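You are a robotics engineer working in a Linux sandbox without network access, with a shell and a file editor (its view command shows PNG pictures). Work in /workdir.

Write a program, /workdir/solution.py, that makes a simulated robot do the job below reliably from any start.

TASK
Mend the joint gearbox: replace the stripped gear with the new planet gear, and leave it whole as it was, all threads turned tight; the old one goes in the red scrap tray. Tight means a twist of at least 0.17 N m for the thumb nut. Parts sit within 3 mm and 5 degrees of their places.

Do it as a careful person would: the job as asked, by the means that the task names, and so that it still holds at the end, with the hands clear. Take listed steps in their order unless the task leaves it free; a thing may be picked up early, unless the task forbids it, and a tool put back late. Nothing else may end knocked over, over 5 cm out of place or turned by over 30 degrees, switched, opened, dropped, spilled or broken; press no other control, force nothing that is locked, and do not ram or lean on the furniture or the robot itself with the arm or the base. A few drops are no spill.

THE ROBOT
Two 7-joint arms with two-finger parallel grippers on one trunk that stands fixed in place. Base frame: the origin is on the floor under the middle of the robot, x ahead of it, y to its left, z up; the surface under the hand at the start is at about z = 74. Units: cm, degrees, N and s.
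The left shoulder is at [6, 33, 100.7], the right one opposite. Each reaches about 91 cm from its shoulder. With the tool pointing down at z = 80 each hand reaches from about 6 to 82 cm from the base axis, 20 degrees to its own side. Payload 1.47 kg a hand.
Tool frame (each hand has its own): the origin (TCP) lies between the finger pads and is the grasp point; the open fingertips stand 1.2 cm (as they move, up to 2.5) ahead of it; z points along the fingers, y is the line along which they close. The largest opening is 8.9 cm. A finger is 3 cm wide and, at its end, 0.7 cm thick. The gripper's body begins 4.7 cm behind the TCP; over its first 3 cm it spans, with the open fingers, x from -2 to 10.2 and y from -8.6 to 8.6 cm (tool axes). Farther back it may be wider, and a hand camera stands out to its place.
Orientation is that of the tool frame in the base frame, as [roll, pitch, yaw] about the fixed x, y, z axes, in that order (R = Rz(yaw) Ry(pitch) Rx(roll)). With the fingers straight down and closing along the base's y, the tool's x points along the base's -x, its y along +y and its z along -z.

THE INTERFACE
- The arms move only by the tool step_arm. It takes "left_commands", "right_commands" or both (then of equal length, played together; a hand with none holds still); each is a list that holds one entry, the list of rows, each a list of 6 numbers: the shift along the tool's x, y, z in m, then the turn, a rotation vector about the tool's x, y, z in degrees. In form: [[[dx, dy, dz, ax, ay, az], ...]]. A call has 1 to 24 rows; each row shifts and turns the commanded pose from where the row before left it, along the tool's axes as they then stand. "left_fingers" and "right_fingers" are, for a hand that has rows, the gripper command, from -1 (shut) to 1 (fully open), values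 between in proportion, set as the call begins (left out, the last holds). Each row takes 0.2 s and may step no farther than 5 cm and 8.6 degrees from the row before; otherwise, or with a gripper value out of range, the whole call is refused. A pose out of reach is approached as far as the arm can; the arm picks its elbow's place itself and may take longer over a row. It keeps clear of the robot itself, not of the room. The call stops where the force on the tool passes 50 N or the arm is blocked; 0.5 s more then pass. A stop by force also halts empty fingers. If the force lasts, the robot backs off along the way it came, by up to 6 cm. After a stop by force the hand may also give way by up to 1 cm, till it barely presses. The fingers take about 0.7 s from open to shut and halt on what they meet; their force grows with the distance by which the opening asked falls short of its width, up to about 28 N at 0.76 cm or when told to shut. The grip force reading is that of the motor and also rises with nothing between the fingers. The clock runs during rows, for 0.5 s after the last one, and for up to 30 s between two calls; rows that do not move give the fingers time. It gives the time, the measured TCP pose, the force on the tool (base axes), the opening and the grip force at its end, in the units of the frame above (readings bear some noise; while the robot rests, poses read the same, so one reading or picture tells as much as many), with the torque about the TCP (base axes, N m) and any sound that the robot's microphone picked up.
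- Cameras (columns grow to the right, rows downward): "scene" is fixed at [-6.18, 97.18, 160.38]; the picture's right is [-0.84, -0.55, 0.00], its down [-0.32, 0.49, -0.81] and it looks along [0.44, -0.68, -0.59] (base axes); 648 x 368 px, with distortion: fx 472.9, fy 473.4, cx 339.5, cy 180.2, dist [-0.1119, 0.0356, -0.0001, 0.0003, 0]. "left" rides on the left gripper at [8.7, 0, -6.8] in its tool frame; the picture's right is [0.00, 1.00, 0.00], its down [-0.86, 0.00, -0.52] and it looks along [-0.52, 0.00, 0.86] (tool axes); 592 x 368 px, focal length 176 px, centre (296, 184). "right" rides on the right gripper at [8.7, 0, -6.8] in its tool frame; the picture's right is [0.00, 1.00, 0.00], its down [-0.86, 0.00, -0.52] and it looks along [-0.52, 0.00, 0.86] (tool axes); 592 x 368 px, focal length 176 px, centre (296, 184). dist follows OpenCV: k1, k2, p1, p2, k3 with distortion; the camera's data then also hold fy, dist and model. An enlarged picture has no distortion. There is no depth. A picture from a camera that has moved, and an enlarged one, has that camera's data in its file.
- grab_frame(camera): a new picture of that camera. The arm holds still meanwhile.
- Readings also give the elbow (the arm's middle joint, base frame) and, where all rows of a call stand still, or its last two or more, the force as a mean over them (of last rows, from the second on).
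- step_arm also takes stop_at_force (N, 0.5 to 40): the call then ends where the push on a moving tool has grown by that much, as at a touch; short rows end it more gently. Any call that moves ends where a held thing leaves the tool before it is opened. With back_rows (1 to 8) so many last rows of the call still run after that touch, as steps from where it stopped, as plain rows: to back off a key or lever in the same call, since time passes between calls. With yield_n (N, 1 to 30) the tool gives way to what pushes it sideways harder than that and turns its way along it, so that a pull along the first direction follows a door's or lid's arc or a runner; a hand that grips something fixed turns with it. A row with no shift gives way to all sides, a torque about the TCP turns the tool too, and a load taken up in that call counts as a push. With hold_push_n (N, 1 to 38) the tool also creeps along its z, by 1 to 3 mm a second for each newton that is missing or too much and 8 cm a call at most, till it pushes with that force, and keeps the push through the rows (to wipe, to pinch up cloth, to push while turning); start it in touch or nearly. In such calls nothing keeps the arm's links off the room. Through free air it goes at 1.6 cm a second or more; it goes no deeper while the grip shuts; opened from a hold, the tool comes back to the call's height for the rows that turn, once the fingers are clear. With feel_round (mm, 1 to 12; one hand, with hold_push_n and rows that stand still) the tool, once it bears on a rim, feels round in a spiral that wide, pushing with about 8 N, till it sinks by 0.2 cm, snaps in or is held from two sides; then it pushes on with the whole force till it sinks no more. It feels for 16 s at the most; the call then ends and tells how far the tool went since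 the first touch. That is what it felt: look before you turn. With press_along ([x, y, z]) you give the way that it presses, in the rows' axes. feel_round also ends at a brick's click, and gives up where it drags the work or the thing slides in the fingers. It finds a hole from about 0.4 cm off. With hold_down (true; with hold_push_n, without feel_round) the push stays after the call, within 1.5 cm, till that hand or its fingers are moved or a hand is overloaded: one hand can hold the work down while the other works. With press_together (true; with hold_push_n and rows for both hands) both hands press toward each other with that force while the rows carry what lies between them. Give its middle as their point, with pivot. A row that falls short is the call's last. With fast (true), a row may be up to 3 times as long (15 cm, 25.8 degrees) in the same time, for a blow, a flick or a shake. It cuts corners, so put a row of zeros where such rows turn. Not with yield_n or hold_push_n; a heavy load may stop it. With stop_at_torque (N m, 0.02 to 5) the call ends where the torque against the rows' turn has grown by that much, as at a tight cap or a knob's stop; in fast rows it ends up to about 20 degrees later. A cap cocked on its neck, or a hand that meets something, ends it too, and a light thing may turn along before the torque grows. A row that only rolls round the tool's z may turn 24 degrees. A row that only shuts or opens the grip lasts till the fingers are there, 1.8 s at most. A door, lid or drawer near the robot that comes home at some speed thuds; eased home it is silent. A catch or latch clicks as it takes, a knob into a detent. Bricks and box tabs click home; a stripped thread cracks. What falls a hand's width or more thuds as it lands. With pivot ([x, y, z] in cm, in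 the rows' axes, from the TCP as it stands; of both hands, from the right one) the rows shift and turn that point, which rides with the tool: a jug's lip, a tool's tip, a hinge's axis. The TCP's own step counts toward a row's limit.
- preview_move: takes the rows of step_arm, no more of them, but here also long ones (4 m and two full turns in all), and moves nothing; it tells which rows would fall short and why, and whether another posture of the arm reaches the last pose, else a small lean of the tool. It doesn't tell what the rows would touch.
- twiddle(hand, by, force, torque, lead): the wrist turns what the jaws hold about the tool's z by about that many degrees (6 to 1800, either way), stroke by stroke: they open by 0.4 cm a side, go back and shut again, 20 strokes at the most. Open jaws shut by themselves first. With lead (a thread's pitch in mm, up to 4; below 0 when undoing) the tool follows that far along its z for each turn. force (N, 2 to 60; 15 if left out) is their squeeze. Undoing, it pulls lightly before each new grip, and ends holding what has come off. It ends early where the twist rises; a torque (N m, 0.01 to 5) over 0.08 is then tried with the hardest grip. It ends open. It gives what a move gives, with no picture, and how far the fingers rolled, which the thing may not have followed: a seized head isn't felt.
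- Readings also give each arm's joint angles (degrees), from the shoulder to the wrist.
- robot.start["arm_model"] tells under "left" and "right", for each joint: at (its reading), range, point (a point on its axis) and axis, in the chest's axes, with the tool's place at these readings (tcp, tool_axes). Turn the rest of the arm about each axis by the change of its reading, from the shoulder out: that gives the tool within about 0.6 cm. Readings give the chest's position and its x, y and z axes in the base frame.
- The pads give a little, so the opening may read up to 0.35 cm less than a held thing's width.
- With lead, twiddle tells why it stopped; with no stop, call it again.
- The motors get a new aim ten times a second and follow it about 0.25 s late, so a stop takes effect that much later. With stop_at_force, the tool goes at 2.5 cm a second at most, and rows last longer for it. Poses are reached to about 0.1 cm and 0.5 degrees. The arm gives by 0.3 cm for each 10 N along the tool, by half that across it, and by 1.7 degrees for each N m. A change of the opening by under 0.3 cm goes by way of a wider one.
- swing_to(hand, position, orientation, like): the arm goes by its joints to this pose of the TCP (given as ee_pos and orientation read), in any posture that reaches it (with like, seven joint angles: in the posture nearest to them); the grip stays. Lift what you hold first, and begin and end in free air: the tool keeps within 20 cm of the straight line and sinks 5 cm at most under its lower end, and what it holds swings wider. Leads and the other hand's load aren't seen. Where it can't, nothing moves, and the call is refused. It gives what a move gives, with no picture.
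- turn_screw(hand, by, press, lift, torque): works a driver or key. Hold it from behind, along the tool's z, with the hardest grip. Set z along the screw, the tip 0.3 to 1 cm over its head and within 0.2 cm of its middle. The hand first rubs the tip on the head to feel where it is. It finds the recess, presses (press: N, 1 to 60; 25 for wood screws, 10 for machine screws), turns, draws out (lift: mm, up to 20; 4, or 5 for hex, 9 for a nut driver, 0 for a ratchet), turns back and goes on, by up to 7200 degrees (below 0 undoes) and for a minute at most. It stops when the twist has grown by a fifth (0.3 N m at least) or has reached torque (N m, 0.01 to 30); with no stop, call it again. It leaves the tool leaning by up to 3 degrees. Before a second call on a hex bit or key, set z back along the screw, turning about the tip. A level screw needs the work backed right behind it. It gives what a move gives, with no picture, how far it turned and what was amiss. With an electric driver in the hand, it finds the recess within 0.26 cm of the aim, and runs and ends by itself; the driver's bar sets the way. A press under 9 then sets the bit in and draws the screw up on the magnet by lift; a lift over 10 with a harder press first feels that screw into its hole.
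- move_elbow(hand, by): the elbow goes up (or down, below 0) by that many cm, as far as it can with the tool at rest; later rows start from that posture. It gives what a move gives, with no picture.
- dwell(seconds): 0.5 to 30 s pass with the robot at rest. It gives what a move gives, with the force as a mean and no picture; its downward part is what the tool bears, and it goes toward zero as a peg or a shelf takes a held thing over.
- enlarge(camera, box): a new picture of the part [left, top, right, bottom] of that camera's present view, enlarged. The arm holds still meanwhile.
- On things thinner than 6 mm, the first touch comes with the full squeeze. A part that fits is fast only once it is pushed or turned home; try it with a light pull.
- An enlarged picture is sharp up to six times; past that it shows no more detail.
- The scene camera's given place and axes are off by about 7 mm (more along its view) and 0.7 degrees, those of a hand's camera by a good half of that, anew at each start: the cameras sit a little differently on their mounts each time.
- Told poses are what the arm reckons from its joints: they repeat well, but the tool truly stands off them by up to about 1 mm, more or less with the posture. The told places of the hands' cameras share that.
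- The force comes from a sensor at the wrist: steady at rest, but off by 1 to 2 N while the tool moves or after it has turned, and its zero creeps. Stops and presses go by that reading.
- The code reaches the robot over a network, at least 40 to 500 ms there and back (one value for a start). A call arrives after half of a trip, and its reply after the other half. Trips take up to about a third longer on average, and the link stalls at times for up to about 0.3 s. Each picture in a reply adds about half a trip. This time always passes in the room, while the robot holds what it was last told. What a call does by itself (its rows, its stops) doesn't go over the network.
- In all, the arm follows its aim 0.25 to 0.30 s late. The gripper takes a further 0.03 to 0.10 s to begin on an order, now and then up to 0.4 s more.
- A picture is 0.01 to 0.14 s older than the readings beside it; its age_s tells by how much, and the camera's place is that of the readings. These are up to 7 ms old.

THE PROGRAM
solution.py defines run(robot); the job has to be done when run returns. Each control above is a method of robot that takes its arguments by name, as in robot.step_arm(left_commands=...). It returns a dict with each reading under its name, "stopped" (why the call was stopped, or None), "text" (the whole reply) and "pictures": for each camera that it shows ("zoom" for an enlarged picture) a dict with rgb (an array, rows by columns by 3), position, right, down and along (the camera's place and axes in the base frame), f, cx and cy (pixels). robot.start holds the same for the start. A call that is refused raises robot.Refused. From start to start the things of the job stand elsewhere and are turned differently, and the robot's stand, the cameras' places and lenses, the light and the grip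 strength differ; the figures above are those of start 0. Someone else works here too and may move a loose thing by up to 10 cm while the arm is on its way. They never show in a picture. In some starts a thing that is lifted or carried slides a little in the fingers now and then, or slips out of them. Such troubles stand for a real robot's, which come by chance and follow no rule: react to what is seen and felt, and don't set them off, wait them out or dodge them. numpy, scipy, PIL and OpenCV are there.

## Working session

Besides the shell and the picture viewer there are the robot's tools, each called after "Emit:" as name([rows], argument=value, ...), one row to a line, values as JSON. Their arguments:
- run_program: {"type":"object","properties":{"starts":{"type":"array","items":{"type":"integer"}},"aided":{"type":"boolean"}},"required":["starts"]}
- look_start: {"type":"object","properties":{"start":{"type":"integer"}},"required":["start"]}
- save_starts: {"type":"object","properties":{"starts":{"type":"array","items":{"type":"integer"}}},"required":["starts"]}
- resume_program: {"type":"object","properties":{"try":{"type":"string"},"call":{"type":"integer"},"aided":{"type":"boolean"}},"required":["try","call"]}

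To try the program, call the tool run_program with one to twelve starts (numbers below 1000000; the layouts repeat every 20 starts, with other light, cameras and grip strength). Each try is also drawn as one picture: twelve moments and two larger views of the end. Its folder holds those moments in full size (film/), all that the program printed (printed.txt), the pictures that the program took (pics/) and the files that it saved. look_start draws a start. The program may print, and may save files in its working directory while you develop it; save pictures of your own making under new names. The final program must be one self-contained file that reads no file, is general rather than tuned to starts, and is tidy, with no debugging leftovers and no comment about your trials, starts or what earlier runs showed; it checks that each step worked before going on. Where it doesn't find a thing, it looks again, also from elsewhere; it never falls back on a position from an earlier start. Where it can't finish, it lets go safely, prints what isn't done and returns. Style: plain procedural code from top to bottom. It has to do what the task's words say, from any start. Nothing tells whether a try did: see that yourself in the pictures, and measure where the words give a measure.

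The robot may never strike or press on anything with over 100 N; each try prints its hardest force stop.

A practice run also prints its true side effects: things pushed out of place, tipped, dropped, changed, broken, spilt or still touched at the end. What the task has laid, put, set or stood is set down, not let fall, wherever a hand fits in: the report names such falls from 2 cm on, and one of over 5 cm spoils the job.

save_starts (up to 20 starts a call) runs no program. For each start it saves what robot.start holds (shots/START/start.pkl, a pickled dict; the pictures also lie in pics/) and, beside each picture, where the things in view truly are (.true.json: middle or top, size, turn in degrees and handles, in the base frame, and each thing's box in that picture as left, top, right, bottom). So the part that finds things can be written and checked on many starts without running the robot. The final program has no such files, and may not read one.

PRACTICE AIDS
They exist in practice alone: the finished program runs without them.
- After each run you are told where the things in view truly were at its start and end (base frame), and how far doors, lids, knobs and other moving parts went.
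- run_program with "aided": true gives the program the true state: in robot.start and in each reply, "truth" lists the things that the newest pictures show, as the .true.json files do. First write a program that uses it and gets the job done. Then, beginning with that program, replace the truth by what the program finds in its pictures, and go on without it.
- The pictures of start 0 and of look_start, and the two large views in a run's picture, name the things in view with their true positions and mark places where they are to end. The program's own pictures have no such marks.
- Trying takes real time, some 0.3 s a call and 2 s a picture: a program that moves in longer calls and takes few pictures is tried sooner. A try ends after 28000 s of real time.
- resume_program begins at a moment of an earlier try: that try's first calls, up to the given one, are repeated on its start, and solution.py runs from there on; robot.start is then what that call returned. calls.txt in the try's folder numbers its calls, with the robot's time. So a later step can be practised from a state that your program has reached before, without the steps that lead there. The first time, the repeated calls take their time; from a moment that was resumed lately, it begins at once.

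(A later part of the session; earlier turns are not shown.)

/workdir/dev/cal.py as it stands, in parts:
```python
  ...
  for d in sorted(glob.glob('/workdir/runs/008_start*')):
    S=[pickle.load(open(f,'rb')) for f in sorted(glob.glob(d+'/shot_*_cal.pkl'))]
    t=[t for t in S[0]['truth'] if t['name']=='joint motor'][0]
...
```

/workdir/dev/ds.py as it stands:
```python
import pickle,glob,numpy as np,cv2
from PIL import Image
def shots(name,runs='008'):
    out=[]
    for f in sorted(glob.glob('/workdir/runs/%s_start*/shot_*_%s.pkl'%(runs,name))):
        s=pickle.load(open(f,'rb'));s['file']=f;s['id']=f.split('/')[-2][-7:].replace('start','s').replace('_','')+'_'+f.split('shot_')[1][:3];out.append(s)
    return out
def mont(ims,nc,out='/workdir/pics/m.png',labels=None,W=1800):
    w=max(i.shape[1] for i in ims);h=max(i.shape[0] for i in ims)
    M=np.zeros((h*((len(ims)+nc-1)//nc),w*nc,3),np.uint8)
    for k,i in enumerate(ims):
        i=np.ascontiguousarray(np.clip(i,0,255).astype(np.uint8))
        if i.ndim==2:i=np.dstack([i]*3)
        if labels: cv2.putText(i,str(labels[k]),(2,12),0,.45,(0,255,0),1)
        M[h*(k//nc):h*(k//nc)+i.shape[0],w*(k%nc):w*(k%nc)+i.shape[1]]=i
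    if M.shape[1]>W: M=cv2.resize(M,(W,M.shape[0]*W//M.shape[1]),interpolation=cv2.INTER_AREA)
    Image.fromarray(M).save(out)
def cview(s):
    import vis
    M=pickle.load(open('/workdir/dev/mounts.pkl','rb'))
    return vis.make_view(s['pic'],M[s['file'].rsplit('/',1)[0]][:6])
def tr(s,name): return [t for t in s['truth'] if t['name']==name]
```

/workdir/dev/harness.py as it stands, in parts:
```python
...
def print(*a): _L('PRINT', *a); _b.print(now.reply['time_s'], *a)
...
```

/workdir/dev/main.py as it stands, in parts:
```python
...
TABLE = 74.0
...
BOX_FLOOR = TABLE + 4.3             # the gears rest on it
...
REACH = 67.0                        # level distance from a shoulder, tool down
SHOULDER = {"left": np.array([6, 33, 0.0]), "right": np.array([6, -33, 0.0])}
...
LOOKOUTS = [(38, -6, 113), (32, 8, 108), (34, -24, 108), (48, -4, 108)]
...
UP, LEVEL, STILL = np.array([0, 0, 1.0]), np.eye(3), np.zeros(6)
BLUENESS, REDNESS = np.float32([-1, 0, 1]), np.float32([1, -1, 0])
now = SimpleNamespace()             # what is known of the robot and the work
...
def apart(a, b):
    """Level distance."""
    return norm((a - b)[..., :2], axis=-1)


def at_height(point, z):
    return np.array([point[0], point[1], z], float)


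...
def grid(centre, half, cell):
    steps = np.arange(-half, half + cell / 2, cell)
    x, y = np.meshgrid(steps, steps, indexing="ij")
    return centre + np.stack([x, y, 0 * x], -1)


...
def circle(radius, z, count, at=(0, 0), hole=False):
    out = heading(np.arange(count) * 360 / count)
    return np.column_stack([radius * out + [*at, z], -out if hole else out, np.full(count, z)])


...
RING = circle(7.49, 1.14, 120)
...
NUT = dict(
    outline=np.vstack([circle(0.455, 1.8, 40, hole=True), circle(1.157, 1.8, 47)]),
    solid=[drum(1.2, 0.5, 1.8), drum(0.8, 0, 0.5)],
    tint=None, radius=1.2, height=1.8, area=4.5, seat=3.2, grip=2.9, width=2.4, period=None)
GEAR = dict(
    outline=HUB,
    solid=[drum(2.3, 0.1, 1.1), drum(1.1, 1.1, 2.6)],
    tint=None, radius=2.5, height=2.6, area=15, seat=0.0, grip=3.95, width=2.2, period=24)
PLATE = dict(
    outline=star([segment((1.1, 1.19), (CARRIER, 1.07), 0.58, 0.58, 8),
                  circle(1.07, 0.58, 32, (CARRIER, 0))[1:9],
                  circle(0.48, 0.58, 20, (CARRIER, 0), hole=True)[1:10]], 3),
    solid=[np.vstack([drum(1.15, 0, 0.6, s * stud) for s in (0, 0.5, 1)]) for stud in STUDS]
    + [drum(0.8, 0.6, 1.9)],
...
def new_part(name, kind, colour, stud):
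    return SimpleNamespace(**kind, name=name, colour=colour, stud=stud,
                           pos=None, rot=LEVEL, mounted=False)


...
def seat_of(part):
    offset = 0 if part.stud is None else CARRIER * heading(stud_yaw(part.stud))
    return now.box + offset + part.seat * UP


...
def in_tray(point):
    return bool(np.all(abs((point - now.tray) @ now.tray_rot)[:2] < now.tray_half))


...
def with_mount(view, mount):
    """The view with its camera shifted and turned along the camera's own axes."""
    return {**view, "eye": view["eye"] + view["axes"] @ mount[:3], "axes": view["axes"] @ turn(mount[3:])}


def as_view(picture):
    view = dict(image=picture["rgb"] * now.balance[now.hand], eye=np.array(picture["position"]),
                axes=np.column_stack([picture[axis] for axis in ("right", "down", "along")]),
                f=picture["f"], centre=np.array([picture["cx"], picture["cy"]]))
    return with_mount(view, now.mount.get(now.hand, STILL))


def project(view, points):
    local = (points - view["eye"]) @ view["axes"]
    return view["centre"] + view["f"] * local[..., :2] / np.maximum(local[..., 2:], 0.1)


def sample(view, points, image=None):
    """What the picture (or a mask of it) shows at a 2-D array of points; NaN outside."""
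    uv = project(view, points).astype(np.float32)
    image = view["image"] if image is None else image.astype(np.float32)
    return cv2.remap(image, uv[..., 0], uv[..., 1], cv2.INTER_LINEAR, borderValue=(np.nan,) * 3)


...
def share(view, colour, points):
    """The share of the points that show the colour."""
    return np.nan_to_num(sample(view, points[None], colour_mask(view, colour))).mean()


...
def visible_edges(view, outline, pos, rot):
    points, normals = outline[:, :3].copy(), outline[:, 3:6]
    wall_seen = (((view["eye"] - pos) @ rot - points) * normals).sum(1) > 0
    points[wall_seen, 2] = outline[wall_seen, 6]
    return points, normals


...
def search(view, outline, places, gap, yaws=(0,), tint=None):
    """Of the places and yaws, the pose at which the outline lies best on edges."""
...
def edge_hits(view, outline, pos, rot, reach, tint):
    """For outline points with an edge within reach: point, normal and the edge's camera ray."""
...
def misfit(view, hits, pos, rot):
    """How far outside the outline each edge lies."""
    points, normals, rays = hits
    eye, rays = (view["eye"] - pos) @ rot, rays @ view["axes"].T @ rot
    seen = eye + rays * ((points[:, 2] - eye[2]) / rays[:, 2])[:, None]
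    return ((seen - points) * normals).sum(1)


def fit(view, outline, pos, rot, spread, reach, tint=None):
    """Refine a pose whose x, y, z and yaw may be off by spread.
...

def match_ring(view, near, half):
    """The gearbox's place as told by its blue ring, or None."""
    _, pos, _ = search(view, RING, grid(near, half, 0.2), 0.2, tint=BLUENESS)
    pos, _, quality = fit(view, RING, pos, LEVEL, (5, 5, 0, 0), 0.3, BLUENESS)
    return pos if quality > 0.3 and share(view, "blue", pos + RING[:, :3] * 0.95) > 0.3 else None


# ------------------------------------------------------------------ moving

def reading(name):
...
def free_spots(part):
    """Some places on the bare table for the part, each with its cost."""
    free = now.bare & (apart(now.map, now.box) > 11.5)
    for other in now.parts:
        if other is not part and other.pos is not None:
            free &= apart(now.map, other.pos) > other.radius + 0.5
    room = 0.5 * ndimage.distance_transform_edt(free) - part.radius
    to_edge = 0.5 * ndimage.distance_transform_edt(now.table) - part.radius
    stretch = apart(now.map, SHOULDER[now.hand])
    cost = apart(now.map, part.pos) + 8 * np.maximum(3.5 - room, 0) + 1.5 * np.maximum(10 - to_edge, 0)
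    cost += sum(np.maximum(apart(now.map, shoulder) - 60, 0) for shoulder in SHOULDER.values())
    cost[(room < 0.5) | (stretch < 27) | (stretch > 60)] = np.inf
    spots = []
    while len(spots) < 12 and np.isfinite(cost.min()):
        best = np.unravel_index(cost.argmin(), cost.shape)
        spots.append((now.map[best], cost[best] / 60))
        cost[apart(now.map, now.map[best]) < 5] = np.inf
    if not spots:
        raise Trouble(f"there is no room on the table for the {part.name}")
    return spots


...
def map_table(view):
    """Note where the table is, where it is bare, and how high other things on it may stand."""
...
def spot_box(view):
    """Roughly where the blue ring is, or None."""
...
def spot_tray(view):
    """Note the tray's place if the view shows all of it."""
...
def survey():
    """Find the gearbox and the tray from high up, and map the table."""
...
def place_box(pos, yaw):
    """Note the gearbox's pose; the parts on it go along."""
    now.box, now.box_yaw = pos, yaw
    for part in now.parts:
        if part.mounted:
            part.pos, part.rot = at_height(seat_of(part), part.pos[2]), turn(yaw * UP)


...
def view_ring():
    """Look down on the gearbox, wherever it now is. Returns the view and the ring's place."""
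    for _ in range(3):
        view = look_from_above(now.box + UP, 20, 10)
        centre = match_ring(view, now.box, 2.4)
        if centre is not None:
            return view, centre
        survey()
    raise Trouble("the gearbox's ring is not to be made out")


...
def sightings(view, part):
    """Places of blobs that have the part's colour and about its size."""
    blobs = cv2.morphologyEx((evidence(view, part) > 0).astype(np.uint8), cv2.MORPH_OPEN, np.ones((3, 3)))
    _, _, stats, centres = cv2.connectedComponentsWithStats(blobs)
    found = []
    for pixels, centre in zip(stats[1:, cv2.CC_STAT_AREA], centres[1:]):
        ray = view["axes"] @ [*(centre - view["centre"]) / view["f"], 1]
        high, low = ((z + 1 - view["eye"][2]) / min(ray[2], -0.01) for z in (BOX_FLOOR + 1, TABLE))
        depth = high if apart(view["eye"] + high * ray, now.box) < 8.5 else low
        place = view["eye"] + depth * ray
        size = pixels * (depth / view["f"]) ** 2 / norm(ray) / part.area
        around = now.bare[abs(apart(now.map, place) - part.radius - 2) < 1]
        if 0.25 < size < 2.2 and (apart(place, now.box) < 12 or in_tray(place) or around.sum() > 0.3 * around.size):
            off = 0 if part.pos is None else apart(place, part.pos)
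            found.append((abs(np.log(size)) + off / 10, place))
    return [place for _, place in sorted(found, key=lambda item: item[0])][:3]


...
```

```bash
        take_off(gear)
    use_hand_for(gear.pos, now.tray)
    take(gear)
    view_tray()
    pos, rot, _ = roomiest(setting_poses([(now.tray, 0)], 0), gear)
    lower_onto(pos, rot)
    release()
    if not lies_in_tray(gear):
        raise Trouble(f"the {gear.name} is not in the tray")


def meshing_yaw(view, gear):
    """The yaw at which the gear's teeth fall into the gaps of the ring."""
    angles = np.arange(0, 360, 0.5)
    teeth = now.box + 1.14 * UP + np.array([6.25, 6.35, 6.45])[:, None, None] * heading(angles)
    blue = np.nan_to_num(sample(view, teeth) @ BLUENESS).mean(0)
    gap = np.angle(-(blue * np.exp(1j * np.radians(RING_TEETH * angles))).sum(), deg=True) / RING_TEETH
    return stud_yaw(gear.stud) + wrap(gap - stud_yaw(gear.stud), 360 / RING_TEETH) * RING_TEETH / GEAR_TEETH


def seating_pose(part, yaw):
    """The tool pose that has the held part on its seat, turned to yaw."""
    rot = down(yaw - bearing(down(0) @ now.grip[1][:, 0]))
    return seat_of(part) - rot @ now.grip[0], rot


def bring_over_seat(part):
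    """Fetch the part and line it up over its seat. Returns the tool pose that seats it."""
    fetch(part)
    for _ in range(3):
        view = locate_box()
        if part is now.new:
            yaws = meshing_yaw(view, part) + np.arange(0, 360, part.period)
            rot = roomiest([(*seating_pose(part, yaw), part.width + 1.6, 0) for yaw in yaws], part)[1]
            yaw = bearing(rot @ now.grip[1][:, 0])
        elif part is now.plate:
            yaw = now.box_yaw
        else:
            yaw = bearing(part.rot[:, 0]) + wrist_angle() + STROKE / 2
        travel(*seating_pose(part, yaw))
        if box_in_place():
            measure_grip(*held_pose())
            pos, rot = seating_pose(part, yaw)
            move(at_height(pos, now.aim[0][2] - 0.3), rot)
            return pos, rot
    raise Trouble("the gearbox does not stay in place")


def height_left(part):
    """How far over its seat the camera sees the held part."""
    measure_grip(*held_pose())
    return part.pos[2] - seat_of(part)[2]


def push_home(part, pos, rot):
    """Lower the gear or the plate onto its seat, working it in where it catches."""
    if not move(pos + (4.5 - part.seat) * UP, rot, 0.3, stop_at_force=6):
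        move(pos - 0.4 * UP, rot, 0.2, stop_at_force=6)
    for _ in range(3):
        height = height_left(part)
        if height < SEATED:
            return
        if not box_in_place():
            break
        if part is now.new and height < 1.4:
            play([[0, 0, 0, 0, 0, a] for a in (3, 3, -3, -3, -3, -3, -3, -3, 3, 3, 3, 3, 3, 3, 3, 3, -4, -4, -4)],
                 hold_push_n=6)
        else:
            play([STILL] * 3, hold_push_n=8, feel_round=3)
    if height_left(part) > SEATED:
        raise Trouble(f"the {part.name} does not go down onto its seat")


def put_on(part):
    """Seat the new gear, the plate or a nut; a nut is turned tight."""
    height = None
    if part.pos is not None and apart(part.pos, seat_of(part)) < 3:
        locate_box()
        height = over_seat(part)
    if height is not None and height > SEATED:
        take_off(part)
    if not part.mounted:
        pos, rot = bring_over_seat(part)
        if part.period:
            push_home(part, pos, rot)
        elif abs(lower(pos + THREAD * UP, rot, 0.6, 4)) < 0.45 or abs(height_left(part) - THREAD) < 0.3:
            screw_on(part)
        else:
            raise Trouble(f"the {part.name} did not meet its stud")
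    elif part.period is None:
        reach_for(part, part.pos + part.grip * UP, now.aim[1], part.width + 1)
    if part.period is None:
        tighten(part)
    release()
    part.pos, part.mounted = seat_of(part), True
    locate_box()
    check_seated(part)


def check_seated(part):
    height = over_seat(part)
    if height is None or height > SEATED:
        raise Trouble(f"the {part.name} is not on its seat")


def attempt(text, step, *args):
    for _ in range(TRIES):
        try:
            step(*args)
            return True
        except (Trouble, now.robot.Refused) as trouble:
            print(f"Trying to {text}: {trouble}.")
            let_go()
    return False


def run(robot):
    nuts = [new_part(f"{which} thumb nut", NUT, "gold", k) for k, which in enumerate(("first", "second", "third"))]
    plate = new_part("keeper plate", PLATE, "red", None)
    old, new = new_part("stripped gear", GEAR, "brown", None), new_part("new gear", GEAR, "cream", None)
    vars(now).update(
        robot=robot, reply=robot.start, hand=None, held=None, mount={},
        balance={hand: np.ones(3, np.float32) for hand in SHOULDER}, random=np.random.default_rng(0),
        map=grid(np.array([50, -5, TABLE]), 45, 0.5), box=None, box_yaw=0.0, tray=None,
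        nuts=nuts, plate=plate, old=old, new=new, parts=[old, new, plate, *nuts])

    steps = [("find the gearbox", get_ready)]
    steps += [(f"take off the {part.name}", take_off, part) for part in (*nuts, plate)]
    steps += [("lay the stripped gear in the scrap tray", scrap, old)]
    steps += [(f"put on the {part.name}", put_on, part) for part in (new, plate, *nuts)]
    steps += [("see that the stripped gear is still in the tray", scrap, old)]
    while steps and attempt(*steps[0]):
        steps.pop(0)
    attempt("take the hand away", rest, now.hand)
    print("Not done: " + "; ".join(step[0] for step in steps) if steps else "The gearbox is mended.")
E
cat > harness.py <<'E'


# ======================= development harness (not part of the final program)
import builtins as _b, pickle as _pk, time as _tm, traceback as _tb, os as _os, functools as _ft
np.set_printoptions(precision=2, suppress=True, linewidth=200)
_log = open('log.txt', 'a'); _D = dict(n=0, pics=0, depth=0, truth=None, stack=[])
def _L(*a): _b.print(*a, file=_log, flush=True)
def print(*a): _L('PRINT', *a); _b.print(now.reply['time_s'], *a)
def _s(x):
    if isinstance(x, SimpleNamespace): return x.name
    if isinstance(x, dict): return 'view'
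    if isinstance(x, np.ndarray) and x.shape == (3, 3): return 'R(y%.1f t%.1f)' % (bearing(x[:, 0]), tilt(x))
    if isinstance(x, np.ndarray): return str(x) if x.size < 9 else 'A'
    if isinstance(x, (tuple, list)): return '(' + ','.join(_s(y) for y in x) + ')' if len(x) < 7 else 'L'
    if isinstance(x, float): return '%.2f' % x
    return str(x)[:20]
def _trace(name):
    f = globals()[name]
    @_ft.wraps(f)
    def g(*a, **k):
        _D['stack'].append((name, a))
        if name in _BIG: _L('>' * len(_D['stack']), name, *[_s(x) for x in a], 't', now.reply['time_s'], 'call', _D['n'])
        try: r = f(*a, **k)
        finally: _D['stack'].pop()
        P = [x for x in a if isinstance(x, SimpleNamespace)] or ([now.held] if name == 'measure_grip' else [])
        _L('<' * (len(_D['stack']) + 1), name, _s(r), *[(_s(p.pos) + _s(p.rot) + str(p.rot[:, 2])) for p in P if name in _BIG + ['measure_grip']],
           *([now.box, round(now.box_yaw, 2)] if name in ('locate_box', 'survey') else [now.mount] if name == 'calibrate' else [now.grip[0], now.range_scale] if name == 'measure_grip' else []))
        return r
    globals()[name] = g
_BIG = 'get_ready take_off scrap put_on find stands_near lies_near over_seat pick set_down fetch unscrew screw_on tighten push_home let_go calibrate switch_to'.split()
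for _n in _BIG + 'survey locate_box box_in_place search fit shows_colour sightings measure_grip lower meshing_yaw height_left roomiest spot_tray'.split(): _trace(_n)
class _Proxy:
    def __init__(s, r): s.r = r; s.start = r.start; s.Refused = r.Refused
    def __getattr__(s, name):
        def call(**k):
            if name == 'step_arm': k = _inject(s.r, k)
            _D['n'] += 1
            r = getattr(s.r, name)(**k); h = now.hand
            if r.get('pictures'):
                _D['pics'] += 1
                _pk.dump(dict(pic=list(r['pictures'].values())[0], truth=r.get('truth'), stack=[x[0] for x in _D['stack']], now={a: b for a, b in vars(now).items() if a not in ('robot', 'camera', 'map') and (a != 'reply' or _D['n'] > 1)}), open('v%03d.pkl' % _D['pics'], 'wb'))
                _L('  PIC', _D['pics'], 'call', _D['n'], *[(t['name'][:5], t['centre'], t['yaw'], t['tilt']) for t in r.get('truth') or [] if t['name'] in ('thumb nut', 'joint motor', 'planet gear', 'stripped gear', 'keeper plate', 'scrap tray')])
            elif h + '_ee_pos' in r:
                _L('  M', _D['n'], r['time_s'], h[0], name[:4], r[h + '_ee_pos'], r[h + '_orientation'], 'F', r[h + '_wrist_force'], 'Mz', r[h + '_moment'][2], 'w', r[h + '_gripper_width'], 'j', r[h + '_joint angles'][0], r[h + '_joint angles'][6], 'e', r[h + '_elbow'][2],
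                   *[l[:170] for l in r['text'].split('\n') if not l.startswith(('left_', 'right_', 'chest', 'time_s'))])
            return r
        return call
def _inject(r, k): return k
def _after(r): pass
_START = int(_os.getcwd().split('start')[-1]) if 'start' in _os.getcwd() else -1
_run = run
def run(robot):
    t = _tm.process_time()
    try:
        _run(_Proxy(robot)); _after(now.robot)
    except Exception:
        _L(_tb.format_exc()); raise
    _L('END cpu', _tm.process_time() - t, 'calls', _D['n'], 'pics', _D['pics'], _os.getcwd())
E
cat main.py harness.py > ../solution.py; cd /tmp && python -c "
import sys;sys.path.insert(0,'/workdir/dev');import main"; python --version
```

```text
Python 3.13.15
```

```bash
cd /workdir/dev && cat > off.py <<'E'
from ds import *
import main
from main import *
np.set_printoptions(precision=2,suppress=True,linewidth=170)
def init():
    nuts = [new_part(f"{which} thumb nut", NUT, "gold", k) for k, which in enumerate(("first", "second", "third"))]
    plate = new_part("keeper plate", PLATE, "red", None)
    old, new = new_part("stripped gear", GEAR, "brown", None), new_part("new gear", GEAR, "cream", None)
    vars(now).update(hand='right', held=None, mount={},balance={hand: np.ones(3, np.float32) for hand in SHOULDER}, random=np.random.default_rng(0),
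        map=grid(np.array([50, -5, TABLE]), 45, 0.5), box=None, box_yaw=0.0, tray=None,nuts=nuts, plate=plate, old=old, new=new, parts=[old, new, plate, *nuts])
def bal(s):
    colours = sample(as_view(s['pic']), grid(at_height(LOOKOUTS[0], TABLE), 18, 0.5)).reshape(-1, 3)
    colours = colours[colours.min(1) > 50]
    now.balance['right'] = now.balance['right'] * np.median(colours.mean(1, keepdims=True) / colours, 0)
def load(run,n):
    d=pickle.load(open('/workdir/runs/%s/v%03d.pkl'%(run,n),'rb'));init();vars(now).update(d['now']);return as_view(d['pic']),d
def draw(view,model,pos,rot,im=None,col=(0,255,0),k=1):
    if im is None: im=cv2.resize(np.clip(view['image'],0,255).astype(np.uint8),None,fx=k,fy=k,interpolation=cv2.INTER_CUBIC)
    pts=visible_edges(view,model,pos,rot)[0] if model.shape[1]>3 else model
    for u in project(view,pos+pts@rot.T): cv2.circle(im,tuple(int(x) for x in np.round(((u+.5)*k-.5)*16)),12,col,-1,cv2.LINE_AA,4)
    return im
E
cat > t.py <<'E'
from off import *
M=pickle.load(open('mounts.pkl','rb'));ims=[]
for s in shots('survey')+shots('survey','007'):
    init();bal(s);v=as_view(s['pic']);ok=spot_tray(v);now.box=spot_box(v);map_table(v)
    t=tr(s,'joint motor')[0];now.box_yaw=t['yaw']+90.;now.old.stud=1
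    for p in (now.old,now.plate,*now.nuts): p.pos=seat_of(p);p.mounted=True
    place_box(now.box,now.box_yaw)
    g=[t for t in tr(s,'planet gear') if t['centre'][2]<77][0]['centre']
    print(s['id'],(now.box-t['centre'])[:2],(now.tray-tr(s,'scrap tray')[0]['centre'])[:2],[(x-g)[:2] for x in sightings(v,now.new)],len(now.clutter),end=' ')
    im=np.nan_to_num(sample(v,now.map));im[~now.bare]*=.4;im[~now.table]=0,0,120
    for p in now.clutter: im[int((p[0]-5)*2),int((p[1]+50)*2)]=255,255-(p[2]-74)*20,0
    for p in (*now.nuts,now.plate):
        p.pos=free_spots(p)[0][0];im[apart(now.map,p.pos)<p.radius]=0,255,0
    ims.append(cv2.resize(im[10:150][::-1,::-1],None,fx=1.6,fy=1.6))
    d=s['file'].rsplit('/',1)[0]
    if d in M:
        seen=[]
        for f in sorted(glob.glob(d+'/shot_*_cal.pkl')):
            view=as_view(pickle.load(open(f,'rb'))['pic']);pos=match_ring(view,now.box,2.4);seen.append((view, edge_hits(view, RING, pos, LEVEL, 0.5, BLUENESS)))
        def errors(x):
            return np.concatenate([misfit(with_mount(view, x[:6]), hits, at_height(x[6:], BOX_FLOOR), LEVEL) for view, hits in seen])
        best = optimize.least_squares(errors, np.r_[STILL, now.box[:2]], loss="soft_l1", f_scale=0.02)
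        print(best.x-M[d][:8],np.percentile(abs(best.fun),[80,90]),end='')
    print()
mont(ims,6)
E
python t.py
```

```text
s21_001 [ 0.  -0.5] [-0.25 -1.  ] [array([-0.02,  0.13]), array([-13.43,  22.73]), array([47.26,  1.86])] 983 Traceback (most recent call last):
  File "/workdir/dev/t.py", line 19, in <module>
    view=as_view(pickle.load(open(f,'rb'))['pic']);pos=match_ring(view,now.box,2.4);seen.append((view, edge_hits(view, RING, pos, LEVEL, 0.5, BLUENESS)))
                                                                                                       ~~~~~~~~~^^^^^^^^^^^^^^^^^^^^^^^^^^^^^^^^^^^^^^^
  File "/workdir/dev/main.py", line 291, in edge_hits
    points, normals = visible_edges(view, outline, pos, rot)
                      ~~~~~~~~~~~~~^^^^^^^^^^^^^^^^^^^^^^^^^
  File "/workdir/dev/main.py", line 265, in visible_edges
    wall_seen = (((view["eye"] - pos) @ rot - points) * normals).sum(1) > 0
                   ~~~~~~~~~~~~^~~~~
TypeError: unsupported operand type(s) for -: 'float' and 'NoneType'
```

View /workdir/pics/m.png

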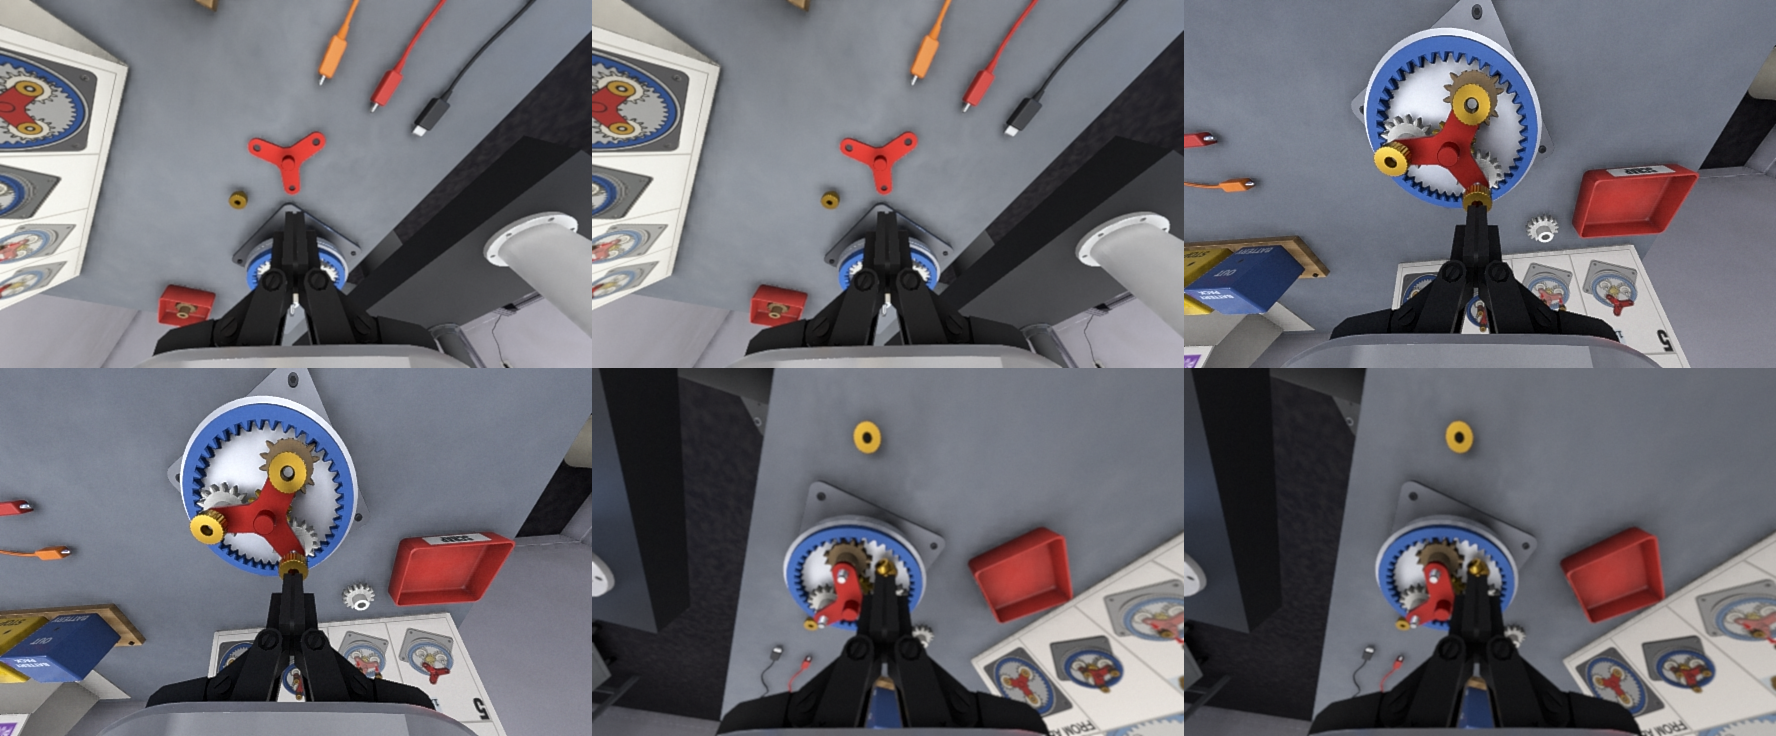

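```bash
cd /workdir/dev && cat > rep.py <<'E'
def rep(a,b,f='/workdir/dev/main.py'):
    s=open(f).read();assert s.count(a)==1,(s.count(a),a);open(f,'w').write(s.replace(a,b))
def fn(name,text,f='/workdir/dev/main.py'):
    import re
    s=open(f).read();m=re.search(r'^def %s\(.*?(?=^\n\n(def |# ---)|\Z)'%name,s,re.S|re.M);assert m,name
    open(f,'w').write(s[:m.start()]+(text.strip('\n')+'\n'+s[m.end():] if text else s[m.end()+2:]))
E
python - <<'E'
from rep import *
fn('match_ring','''
def match_ring(view, near, half):
    """The gearbox's place as told by its blue ring, or None."""
    slack = 0.0 if now.hand in now.mount else 0.7       # an uncalibrated camera misjudges the height too
    places = np.stack([grid(near + z * UP, half, 0.2) for z in np.unique(slack * np.arange(-2, 3))])
    _, pos, _ = search(view, RING, places, 0.2, tint=BLUENESS)
    pos, _, quality = fit(view, RING, pos, LEVEL, (5, 5, slack, 0), 0.3, BLUENESS)
    return pos if quality > 0.3 and share(view, "blue", pos + RING[:, :3] * 0.95) > 0.3 else None
''')
rep('''            return view, centre
        survey()''','''            return view, at_height(centre, BOX_FLOOR)
        survey()''')
E
python t.py
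```

```text
s21_001 [ 0.  -0.5] [-0.25 -1.  ] [array([-0.02,  0.13]), array([-13.43,  22.73]), array([47.26,  1.86])] 983 [ 0.01  0.05  0.03  0.08 -0.06  0.08 -0.    0.  ] [0.03 0.04]Traceback (most recent call last):
  File "/workdir/dev/t.py", line 9, in <module>
    print(s['id'],(now.box-t['centre'])[:2],(now.tray-tr(s,'scrap tray')[0]['centre'])[:2],[(x-g)[:2] for x in sightings(v,now.new)],len(now.clutter),end=' ')
                                                      ~~~~~~~~~~~~~~~~~~^^^
IndexError: list index out of range
```

View /workdir/pics/m.png

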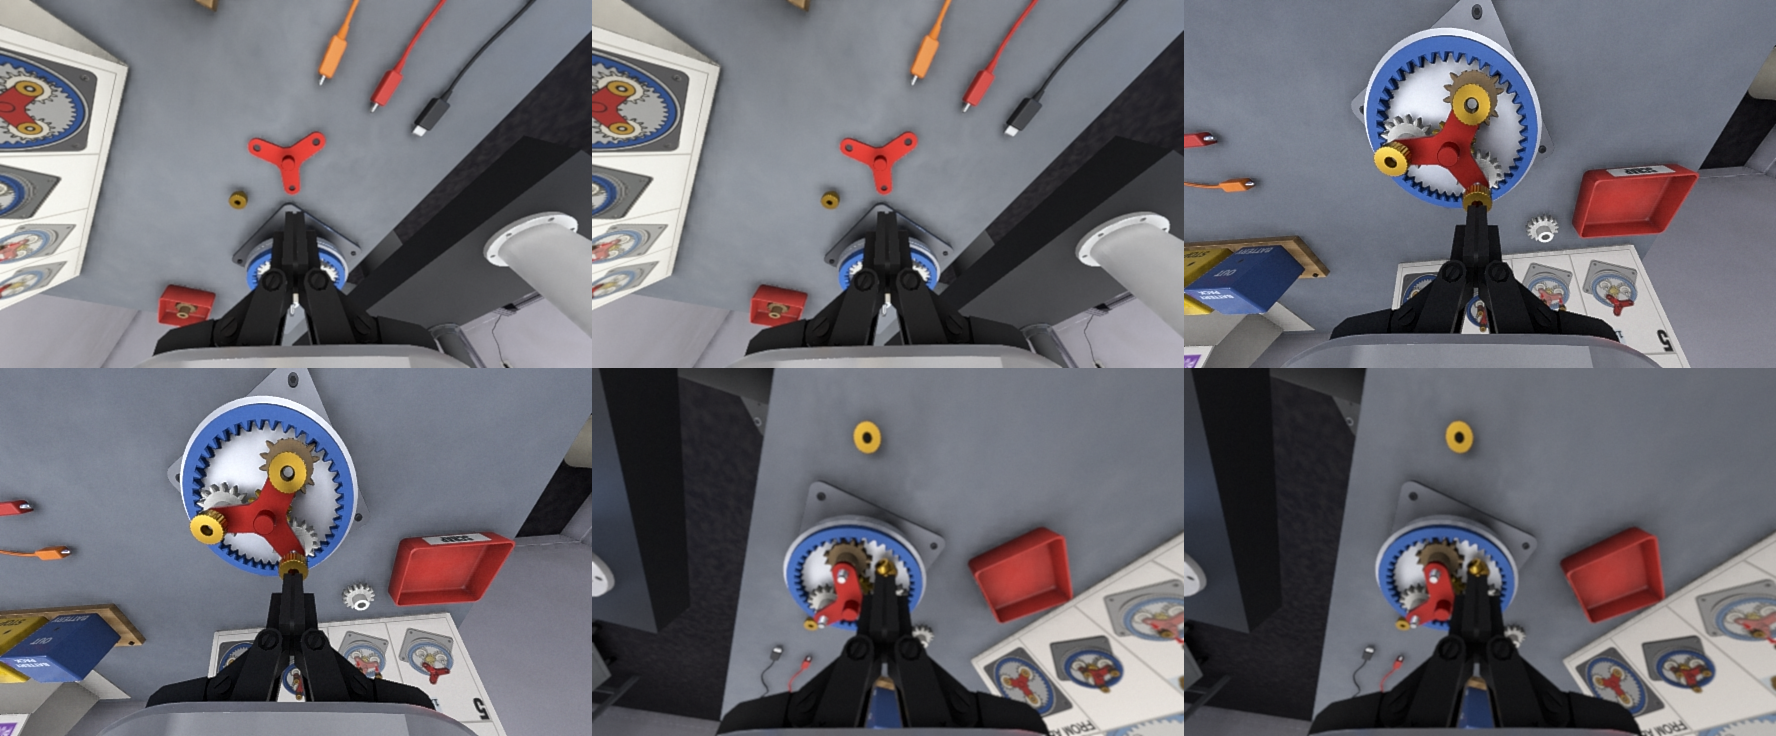

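```bash
cd /workdir/dev && sed -i "s/tr(s,'scrap tray')\[0\]\['centre'\]/(tr(s,'scrap tray')+[dict(centre=now.tray)])[0]['centre']/" t.py && python - <<'E'
from rep import *
rep('''        if 0.25 < size < 2.2 and (apart(place, now.box) < 12 or in_tray(place) or around.sum() > 0.3 * around.size):
''','''        on_table = around.sum() > 0.3 * around.size and min(apart(place, s) for s in SHOULDER.values()) < REACH + 3
        if 0.25 < size < 2.2 and (on_table or apart(place, now.box) < 12 or in_tray(place)):
''')
E
python t.py
```

```text
s21_001 [ 0.  -0.5] [-0.25 -1.  ] [array([-0.02,  0.13]), array([-13.43,  22.73]), array([-11.83,  15.46])] 983 [ 0.01  0.05  0.03  0.08 -0.06  0.08 -0.    0.  ] [0.03 0.04]
s23_001 [-0.7  0.2] [0. 0.] [array([-0.7 ,  0.13]), array([-3.65, 21.19])] 1129 [ 0.03  0.03  0.02  0.06 -0.08  0.07  0.   -0.  ] [0.03 0.04]
s24_001 [-0.2 -0.3] [0. 0.] [array([-0.28, -0.51])] 710 [-0.    0.02  0.01  0.03  0.   -0.01 -0.    0.  ] [0.03 0.03]
s25_001 [-0.2  0.2] [0. 0.] [array([ 0.15, -0.02]), array([ 5.63, 19.32])] 908 [ 0.01  0.01  0.01  0.   -0.02  0.02 -0.    0.  ] [0.03 0.04]
s27_001 [-0.2 -0.5] [-0.75 -0.88] [array([-0.76, -0.05]), array([-26.43,   8.53]), array([-20.06,   7.12])] 976 [ 0.    0.04  0.02  0.07 -0.01  0.   -0.    0.  ] [0.03 0.04]
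s28_001 [-0.6  0. ] [-0.68  0.1 ] [array([-0.8 , -0.01])] 933 [-0.02  0.03  0.01  0.05  0.05 -0.03 -0.    0.  ] [0.03 0.03]
s29_001 [-0.6  0.1] [-0.75 -0.38] [array([-0.53, -0.22])] 947 [ 0.    0.02  0.01  0.03  0.   -0.03 -0.   -0.  ] [0.02 0.02]
s30_001 [-0.7 -0.2] [-1.12 -0.62] [array([-1.25, -0.13])] 812 [ 0.01  0.04  0.02  0.07 -0.04  0.03 -0.   -0.  ] [0.02 0.03]
s33_001 [-0.3 -0.5] [0. 0.] [array([-21.2 , -12.17]), array([-0.14, -0.4 ]), array([-17.96,  -6.63])] 912 [-0.01  0.03  0.02  0.05 -0.    0.04 -0.    0.  ] [0.03 0.04]
s34_001 [-0.2 -0.3] [-0.73 -0.34] [array([-0.54, -0.15]), array([-21.  ,  10.45]), array([-18.92,   3.36])] 1096 [ 0.03  0.03  0.02  0.04 -0.08  0.05 -0.   -0.  ] [0.03 0.04]
s37_001 [ 0.2 -0.3] [-0.29 -0.75] [array([ 0.12, -0.56]), array([-20.34,   7.74]), array([-20.76,   0.56])] 1063 [ 0.02  0.03  0.03  0.05 -0.06  0.03 -0.    0.  ] [0.03 0.04]
s39_001 [-0.8 -0.7] [0. 0.] [array([-0.69, -0.82]), array([-21.11,   9.29]), array([-16.03,  13.03])] 732 [ 0.04  0.02  0.01  0.02 -0.1   0.05  0.    0.  ] [0.03 0.04]
s0_001 [-0.3 -0.3] [-0.98 -0.95] [array([-0.61, -0.48]), array([-4.47, 11.09])] 1203 
s1_001 [-0.5 -0.5] [-0.75 -0.88] [array([-0.84, -0.47]), array([-12.23,  15.4 ]), array([-18.54,  18.95])] 997 
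s10_001 [-0.2 -0.2] [-0.38 -0.38] [array([-0.22, -0.36]), array([-18.9 ,  13.59]), array([-22.51,   8.08])] 792 
s14_001 [-0.2 -0.3] [-0.65 -0.26] [array([-0.56, -0.08])] 1105 
s17_001 [-0.3  0.1] [-0.76 -0.42] [array([-0.47, -0.19])] 1160 
s2_001 [-0.7 -0.2] [-0.62 -0.5 ] [array([12.79, 13.49]), array([-0.64, -0.66]), array([17.15,  7.17])] 1017 
s3_001 [-0.7 -0.8] [0. 0.] [array([-0.57, -0.62])] 1072 
s4_001 [-0.7 -0.3] [0. 0.] [array([-0.91, -0.53])] 712 
s5_001 [-0.2  0.2] [0. 0.] [array([-0.02,  0.62]), array([ 5.36, 19.24])] 967 
s7_001 [-0.7 -0.5] [-0.88 -0.5 ] [array([-0.44, -0.21]), array([-25.59,   8.39])] 956 
s8_001 [-0.1  0. ] [0.47 0.05] [array([0.17, 0.68]), array([15.23,  5.95])] 917 
s9_001 [-0.1 -0.4] [-0.25 -0.25] [array([ 0.01, -0.13]), array([-17.86,  -1.17]), array([-24.81,   3.04])] 900 
```

View /workdir/pics/m.png

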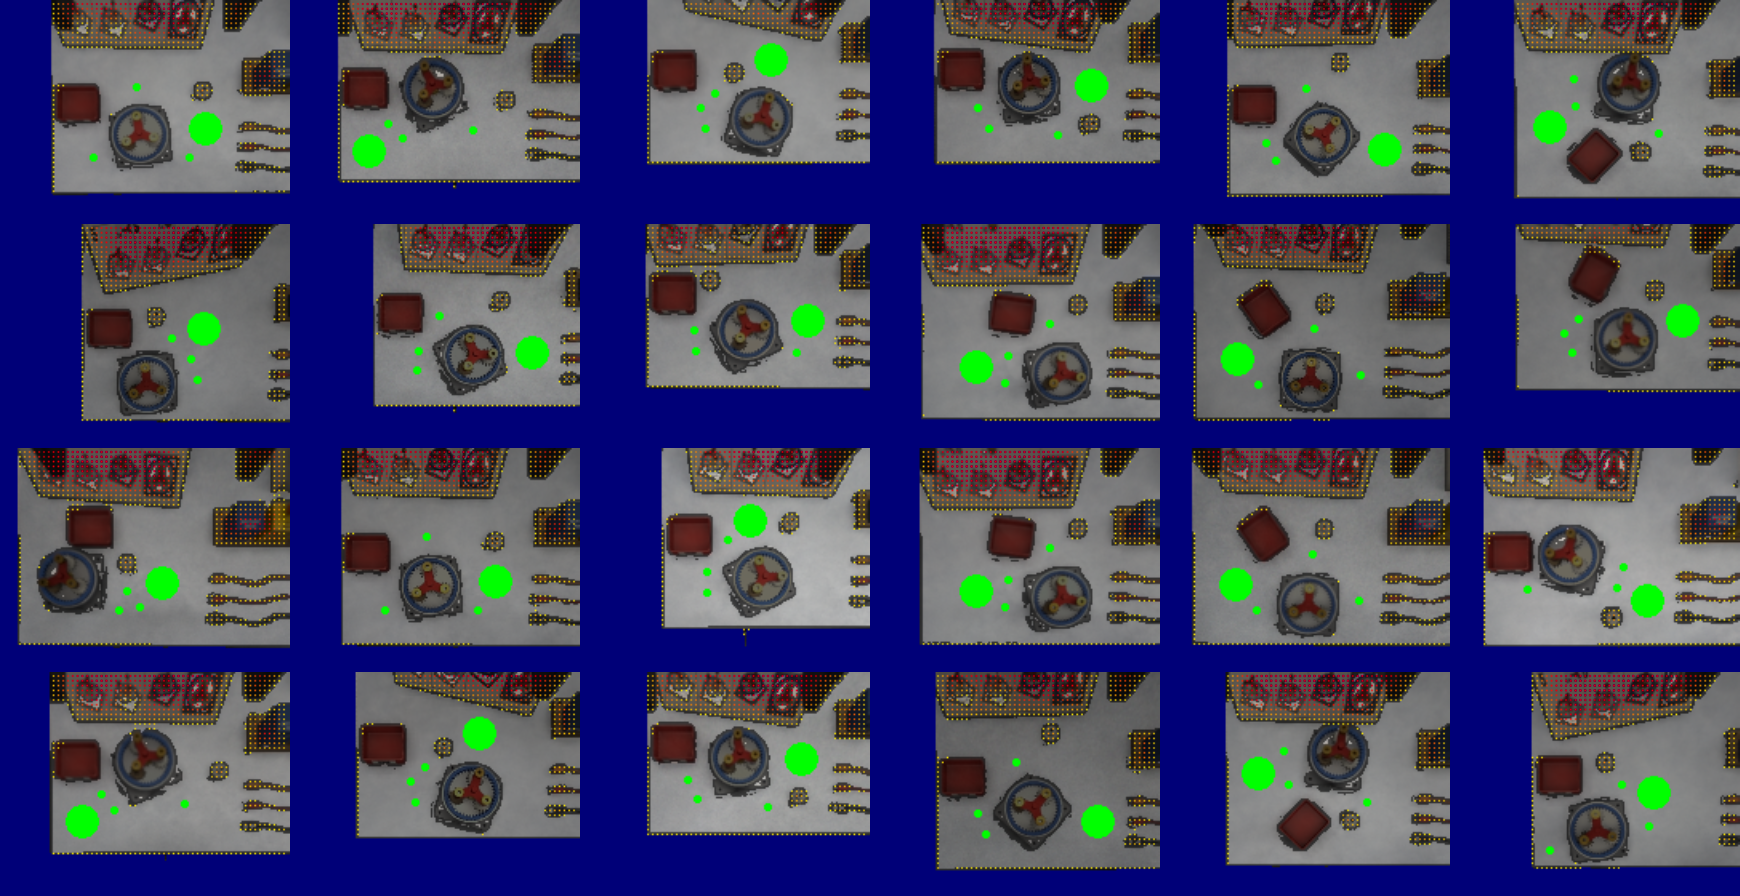

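```bash
cd /workdir/dev && python - <<'E'
from rep import *
rep("1.5 * np.maximum(10 - to_edge, 0)","3 * np.maximum(10 - to_edge, 0)")
rep('''            off = 0 if part.pos is None else apart(place, part.pos)
            found.append((abs(np.log(size)) + off / 10, place))''','''            off = 0 if part.pos is None else apart(place, part.pos)
            found.append((abs(np.log(size)) + off / 20 + 2 * (depth == high), place))''')
E
cat main.py harness.py > ../solution.py
```

```text
(no output)
```

Emit:
run_program(starts=[21,2], aided=true)

```text
start 21: the program ran to its end; ended at 828 s after 379 calls; force stops 0; side effects: none; picture: runs/009_start21/film.png
truly, at the start (base frame, cm): joint motor middle [36.5, -3.5, 78.2], turned -81.0 degrees; ring gear middle [36.5, -3.5, 78.9], turned 9.0 degrees; sun gear middle [36.5, -3.5, 79.6], turned -81.0 degrees; planet gear middle [40.5, -2.9, 79.6], turned 9.0 degrees; planet gear middle [50.7, -22.7, 75.3], turned -2.0 degrees; planet gear middle [35.0, -7.3, 79.6], turned -111.0 degrees; keeper plate middle [37.5, -3.3, 81.9], turned -81.0 degrees; thumb nut middle [40.5, -2.9, 82.4], turned -81.0 degrees; thumb nut middle [34.0, -0.3, 82.4], turned -81.0 degrees; thumb nut middle [35.0, -7.2, 82.4], turned -81.0 degrees; stripped gear middle [34.0, -0.4, 79.6], turned 129.0 degrees; red scrap tray top [46.5, 15.5, 74.4], turned -90.0 degrees; orange plug middle [39.4, -36.9, 74.7], turned 0.0 degrees; scrap tray middle [46.5, 15.5, 75.5], turned -90.0 degrees; red plug middle [33.2, -36.9, 74.7], turned 0.0 degrees; black plug middle [27.0, -36.9, 74.6], turned 0.0 degrees
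truly, at the end (base frame, cm): joint motor middle [36.5, -3.5, 78.2], turned -82.0 degrees; ring gear middle [36.5, -3.5, 78.9], turned 8.0 degrees; sun gear middle [36.5, -3.5, 79.6], turned -82.0 degrees; planet gear middle [40.5, -2.9, 79.6], turned 8.0 degrees; planet gear middle [34.0, -0.3, 79.6], turned 8.0 degrees; planet gear middle [35.0, -7.3, 79.6], turned -112.0 degrees; keeper plate middle [37.5, -3.5, 81.9], turned -82.0 degrees; thumb nut middle [40.5, -2.9, 82.5], turned -22.0 degrees; thumb nut middle [33.9, -0.4, 82.5], turned 3.0 degrees; thumb nut middle [35.0, -7.3, 82.5], turned 156.0 degrees; stripped gear middle [46.3, 15.5, 75.7], turned 129.0 degrees; red scrap tray top [46.5, 15.5, 74.4], turned -90.0 degrees; red plug middle [33.2, -36.9, 74.7], turned 0.0 degrees; black plug middle [27.0, -36.9, 74.6], turned 0.0 degrees; orange plug middle [39.4, -36.9, 74.7], turned 0.0 degrees
827.8 The gearbox is mended.

start 2: the program ran to its end; ended at 445 s after 276 calls; force stops 0; side effects: none; picture: runs/009_start2/film.png
truly, at the start (base frame, cm): joint motor middle [44.7, 2.2, 78.2], turned -107.0 degrees; ring gear middle [44.7, 2.2, 78.9], turned -17.0 degrees; sun gear middle [44.7, 2.2, 79.6], turned -107.0 degrees; planet gear middle [48.6, 1.0, 79.6], turned -17.0 degrees; planet gear middle [27.3, -10.0, 75.3], turned -16.0 degrees; planet gear middle [41.7, -0.5, 79.6], turned -137.0 degrees; keeper plate middle [45.7, 1.9, 81.9], turned -107.0 degrees; thumb nut middle [48.5, 1.0, 82.4], turned -107.0 degrees; thumb nut middle [43.8, 6.2, 82.4], turned -107.0 degrees; thumb nut middle [41.7, -0.5, 82.4], turned -107.0 degrees; stripped gear middle [43.8, 6.1, 79.6], turned 103.0 degrees; red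 scrap tray top [46.5, 20.5, 74.4], turned -90.0 degrees; scrap tray middle [46.5, 20.5, 75.5], turned -90.0 degrees; orange plug middle [39.4, -31.9, 74.7], turned 0.0 degrees; red plug middle [33.2, -31.9, 74.7], turned 0.0 degrees; black plug middle [27.0, -31.9, 74.6], turned 0.0 degrees
truly, at the end (base frame, cm): joint motor middle [44.7, 2.2, 78.2], turned -107.0 degrees; ring gear middle [44.7, 2.2, 78.9], turned -17.0 degrees; sun gear middle [44.7, 2.2, 79.6], turned -107.0 degrees; planet gear middle [48.5, 1.0, 79.6], turned -17.0 degrees; planet gear middle [27.3, -10.0, 75.3], turned -16.0 degrees; planet gear middle [41.7, -0.6, 79.6], turned -137.0 degrees; keeper plate middle [35.6, -20.5, 74.9], turned -107.0 degrees; thumb nut middle [43.6, -14.1, 74.9], turned 132.0 degrees; thumb nut middle [35.3, 12.8, 74.9], turned 135.0 degrees; thumb nut middle [30.0, 9.0, 74.9], turned 134.0 degrees; stripped gear middle [43.8, 6.1, 79.6], turned 103.0 degrees; red scrap tray top [46.5, 20.5, 74.4], turned -90.0 degrees; red plug middle [33.2, -31.9, 74.7], turned 0.0 degrees; black plug middle [27.0, -31.9, 74.6], turned 0.0 degrees; orange plug middle [39.4, -31.9, 74.7], turned 0.0 degrees; scrap tray middle [46.5, 20.5, 75.5], turned -90.0 degrees
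211.2 Trying to take off the second thumb nut: the arm does not get to its pose.
214.0 While letting go: the arm does not get to its pose.
216.7 While letting go: the arm does not get to its pose.
219.4 While letting go: the arm does not get to its pose.
223.0 Trying to take off the second thumb nut: the arm does not get to its pose.
225.8 While letting go: the arm does not get to its pose.
228.4 While letting go: the arm does not get to its pose.
231.1 While letting go: the arm does not get to its pose.
381.4 Trying to lay the stripped gear in the scrap tray: the arm does not get to its pose.
387.0 Trying to lay the stripped gear in the scrap tray: the arm does not get to its pose.
392.7 Trying to lay the stripped gear in the scrap tray: the arm does not get to its pose.
398.4 Trying to lay the stripped gear in the scrap tray: the arm does not get to its pose.
404.1 Trying to lay the stripped gear in the scrap tray: the arm does not get to its pose.
409.7 Trying to lay the stripped gear in the scrap tray: the arm does not get to its pose.
415.7 Trying to take the hand away: the arm does not get to its pose.
421.4 Trying to take the hand away: the arm does not get to its pose.
427.1 Trying to take the hand away: the arm does not get to its pose.
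432.8 Trying to take the hand away: the arm does not get to its pose.
438.5 Trying to take the hand away: the arm does not get to its pose.
444.2 Trying to take the hand away: the arm does not get to its pose.
445.2 Not done: lay the stripped gear in the scrap tray; put on the new gear; put on the keeper plate; put on the first thumb nut; put on the second thumb nut; put on the third thumb nut; see that the stripped gear is still in the tray
```

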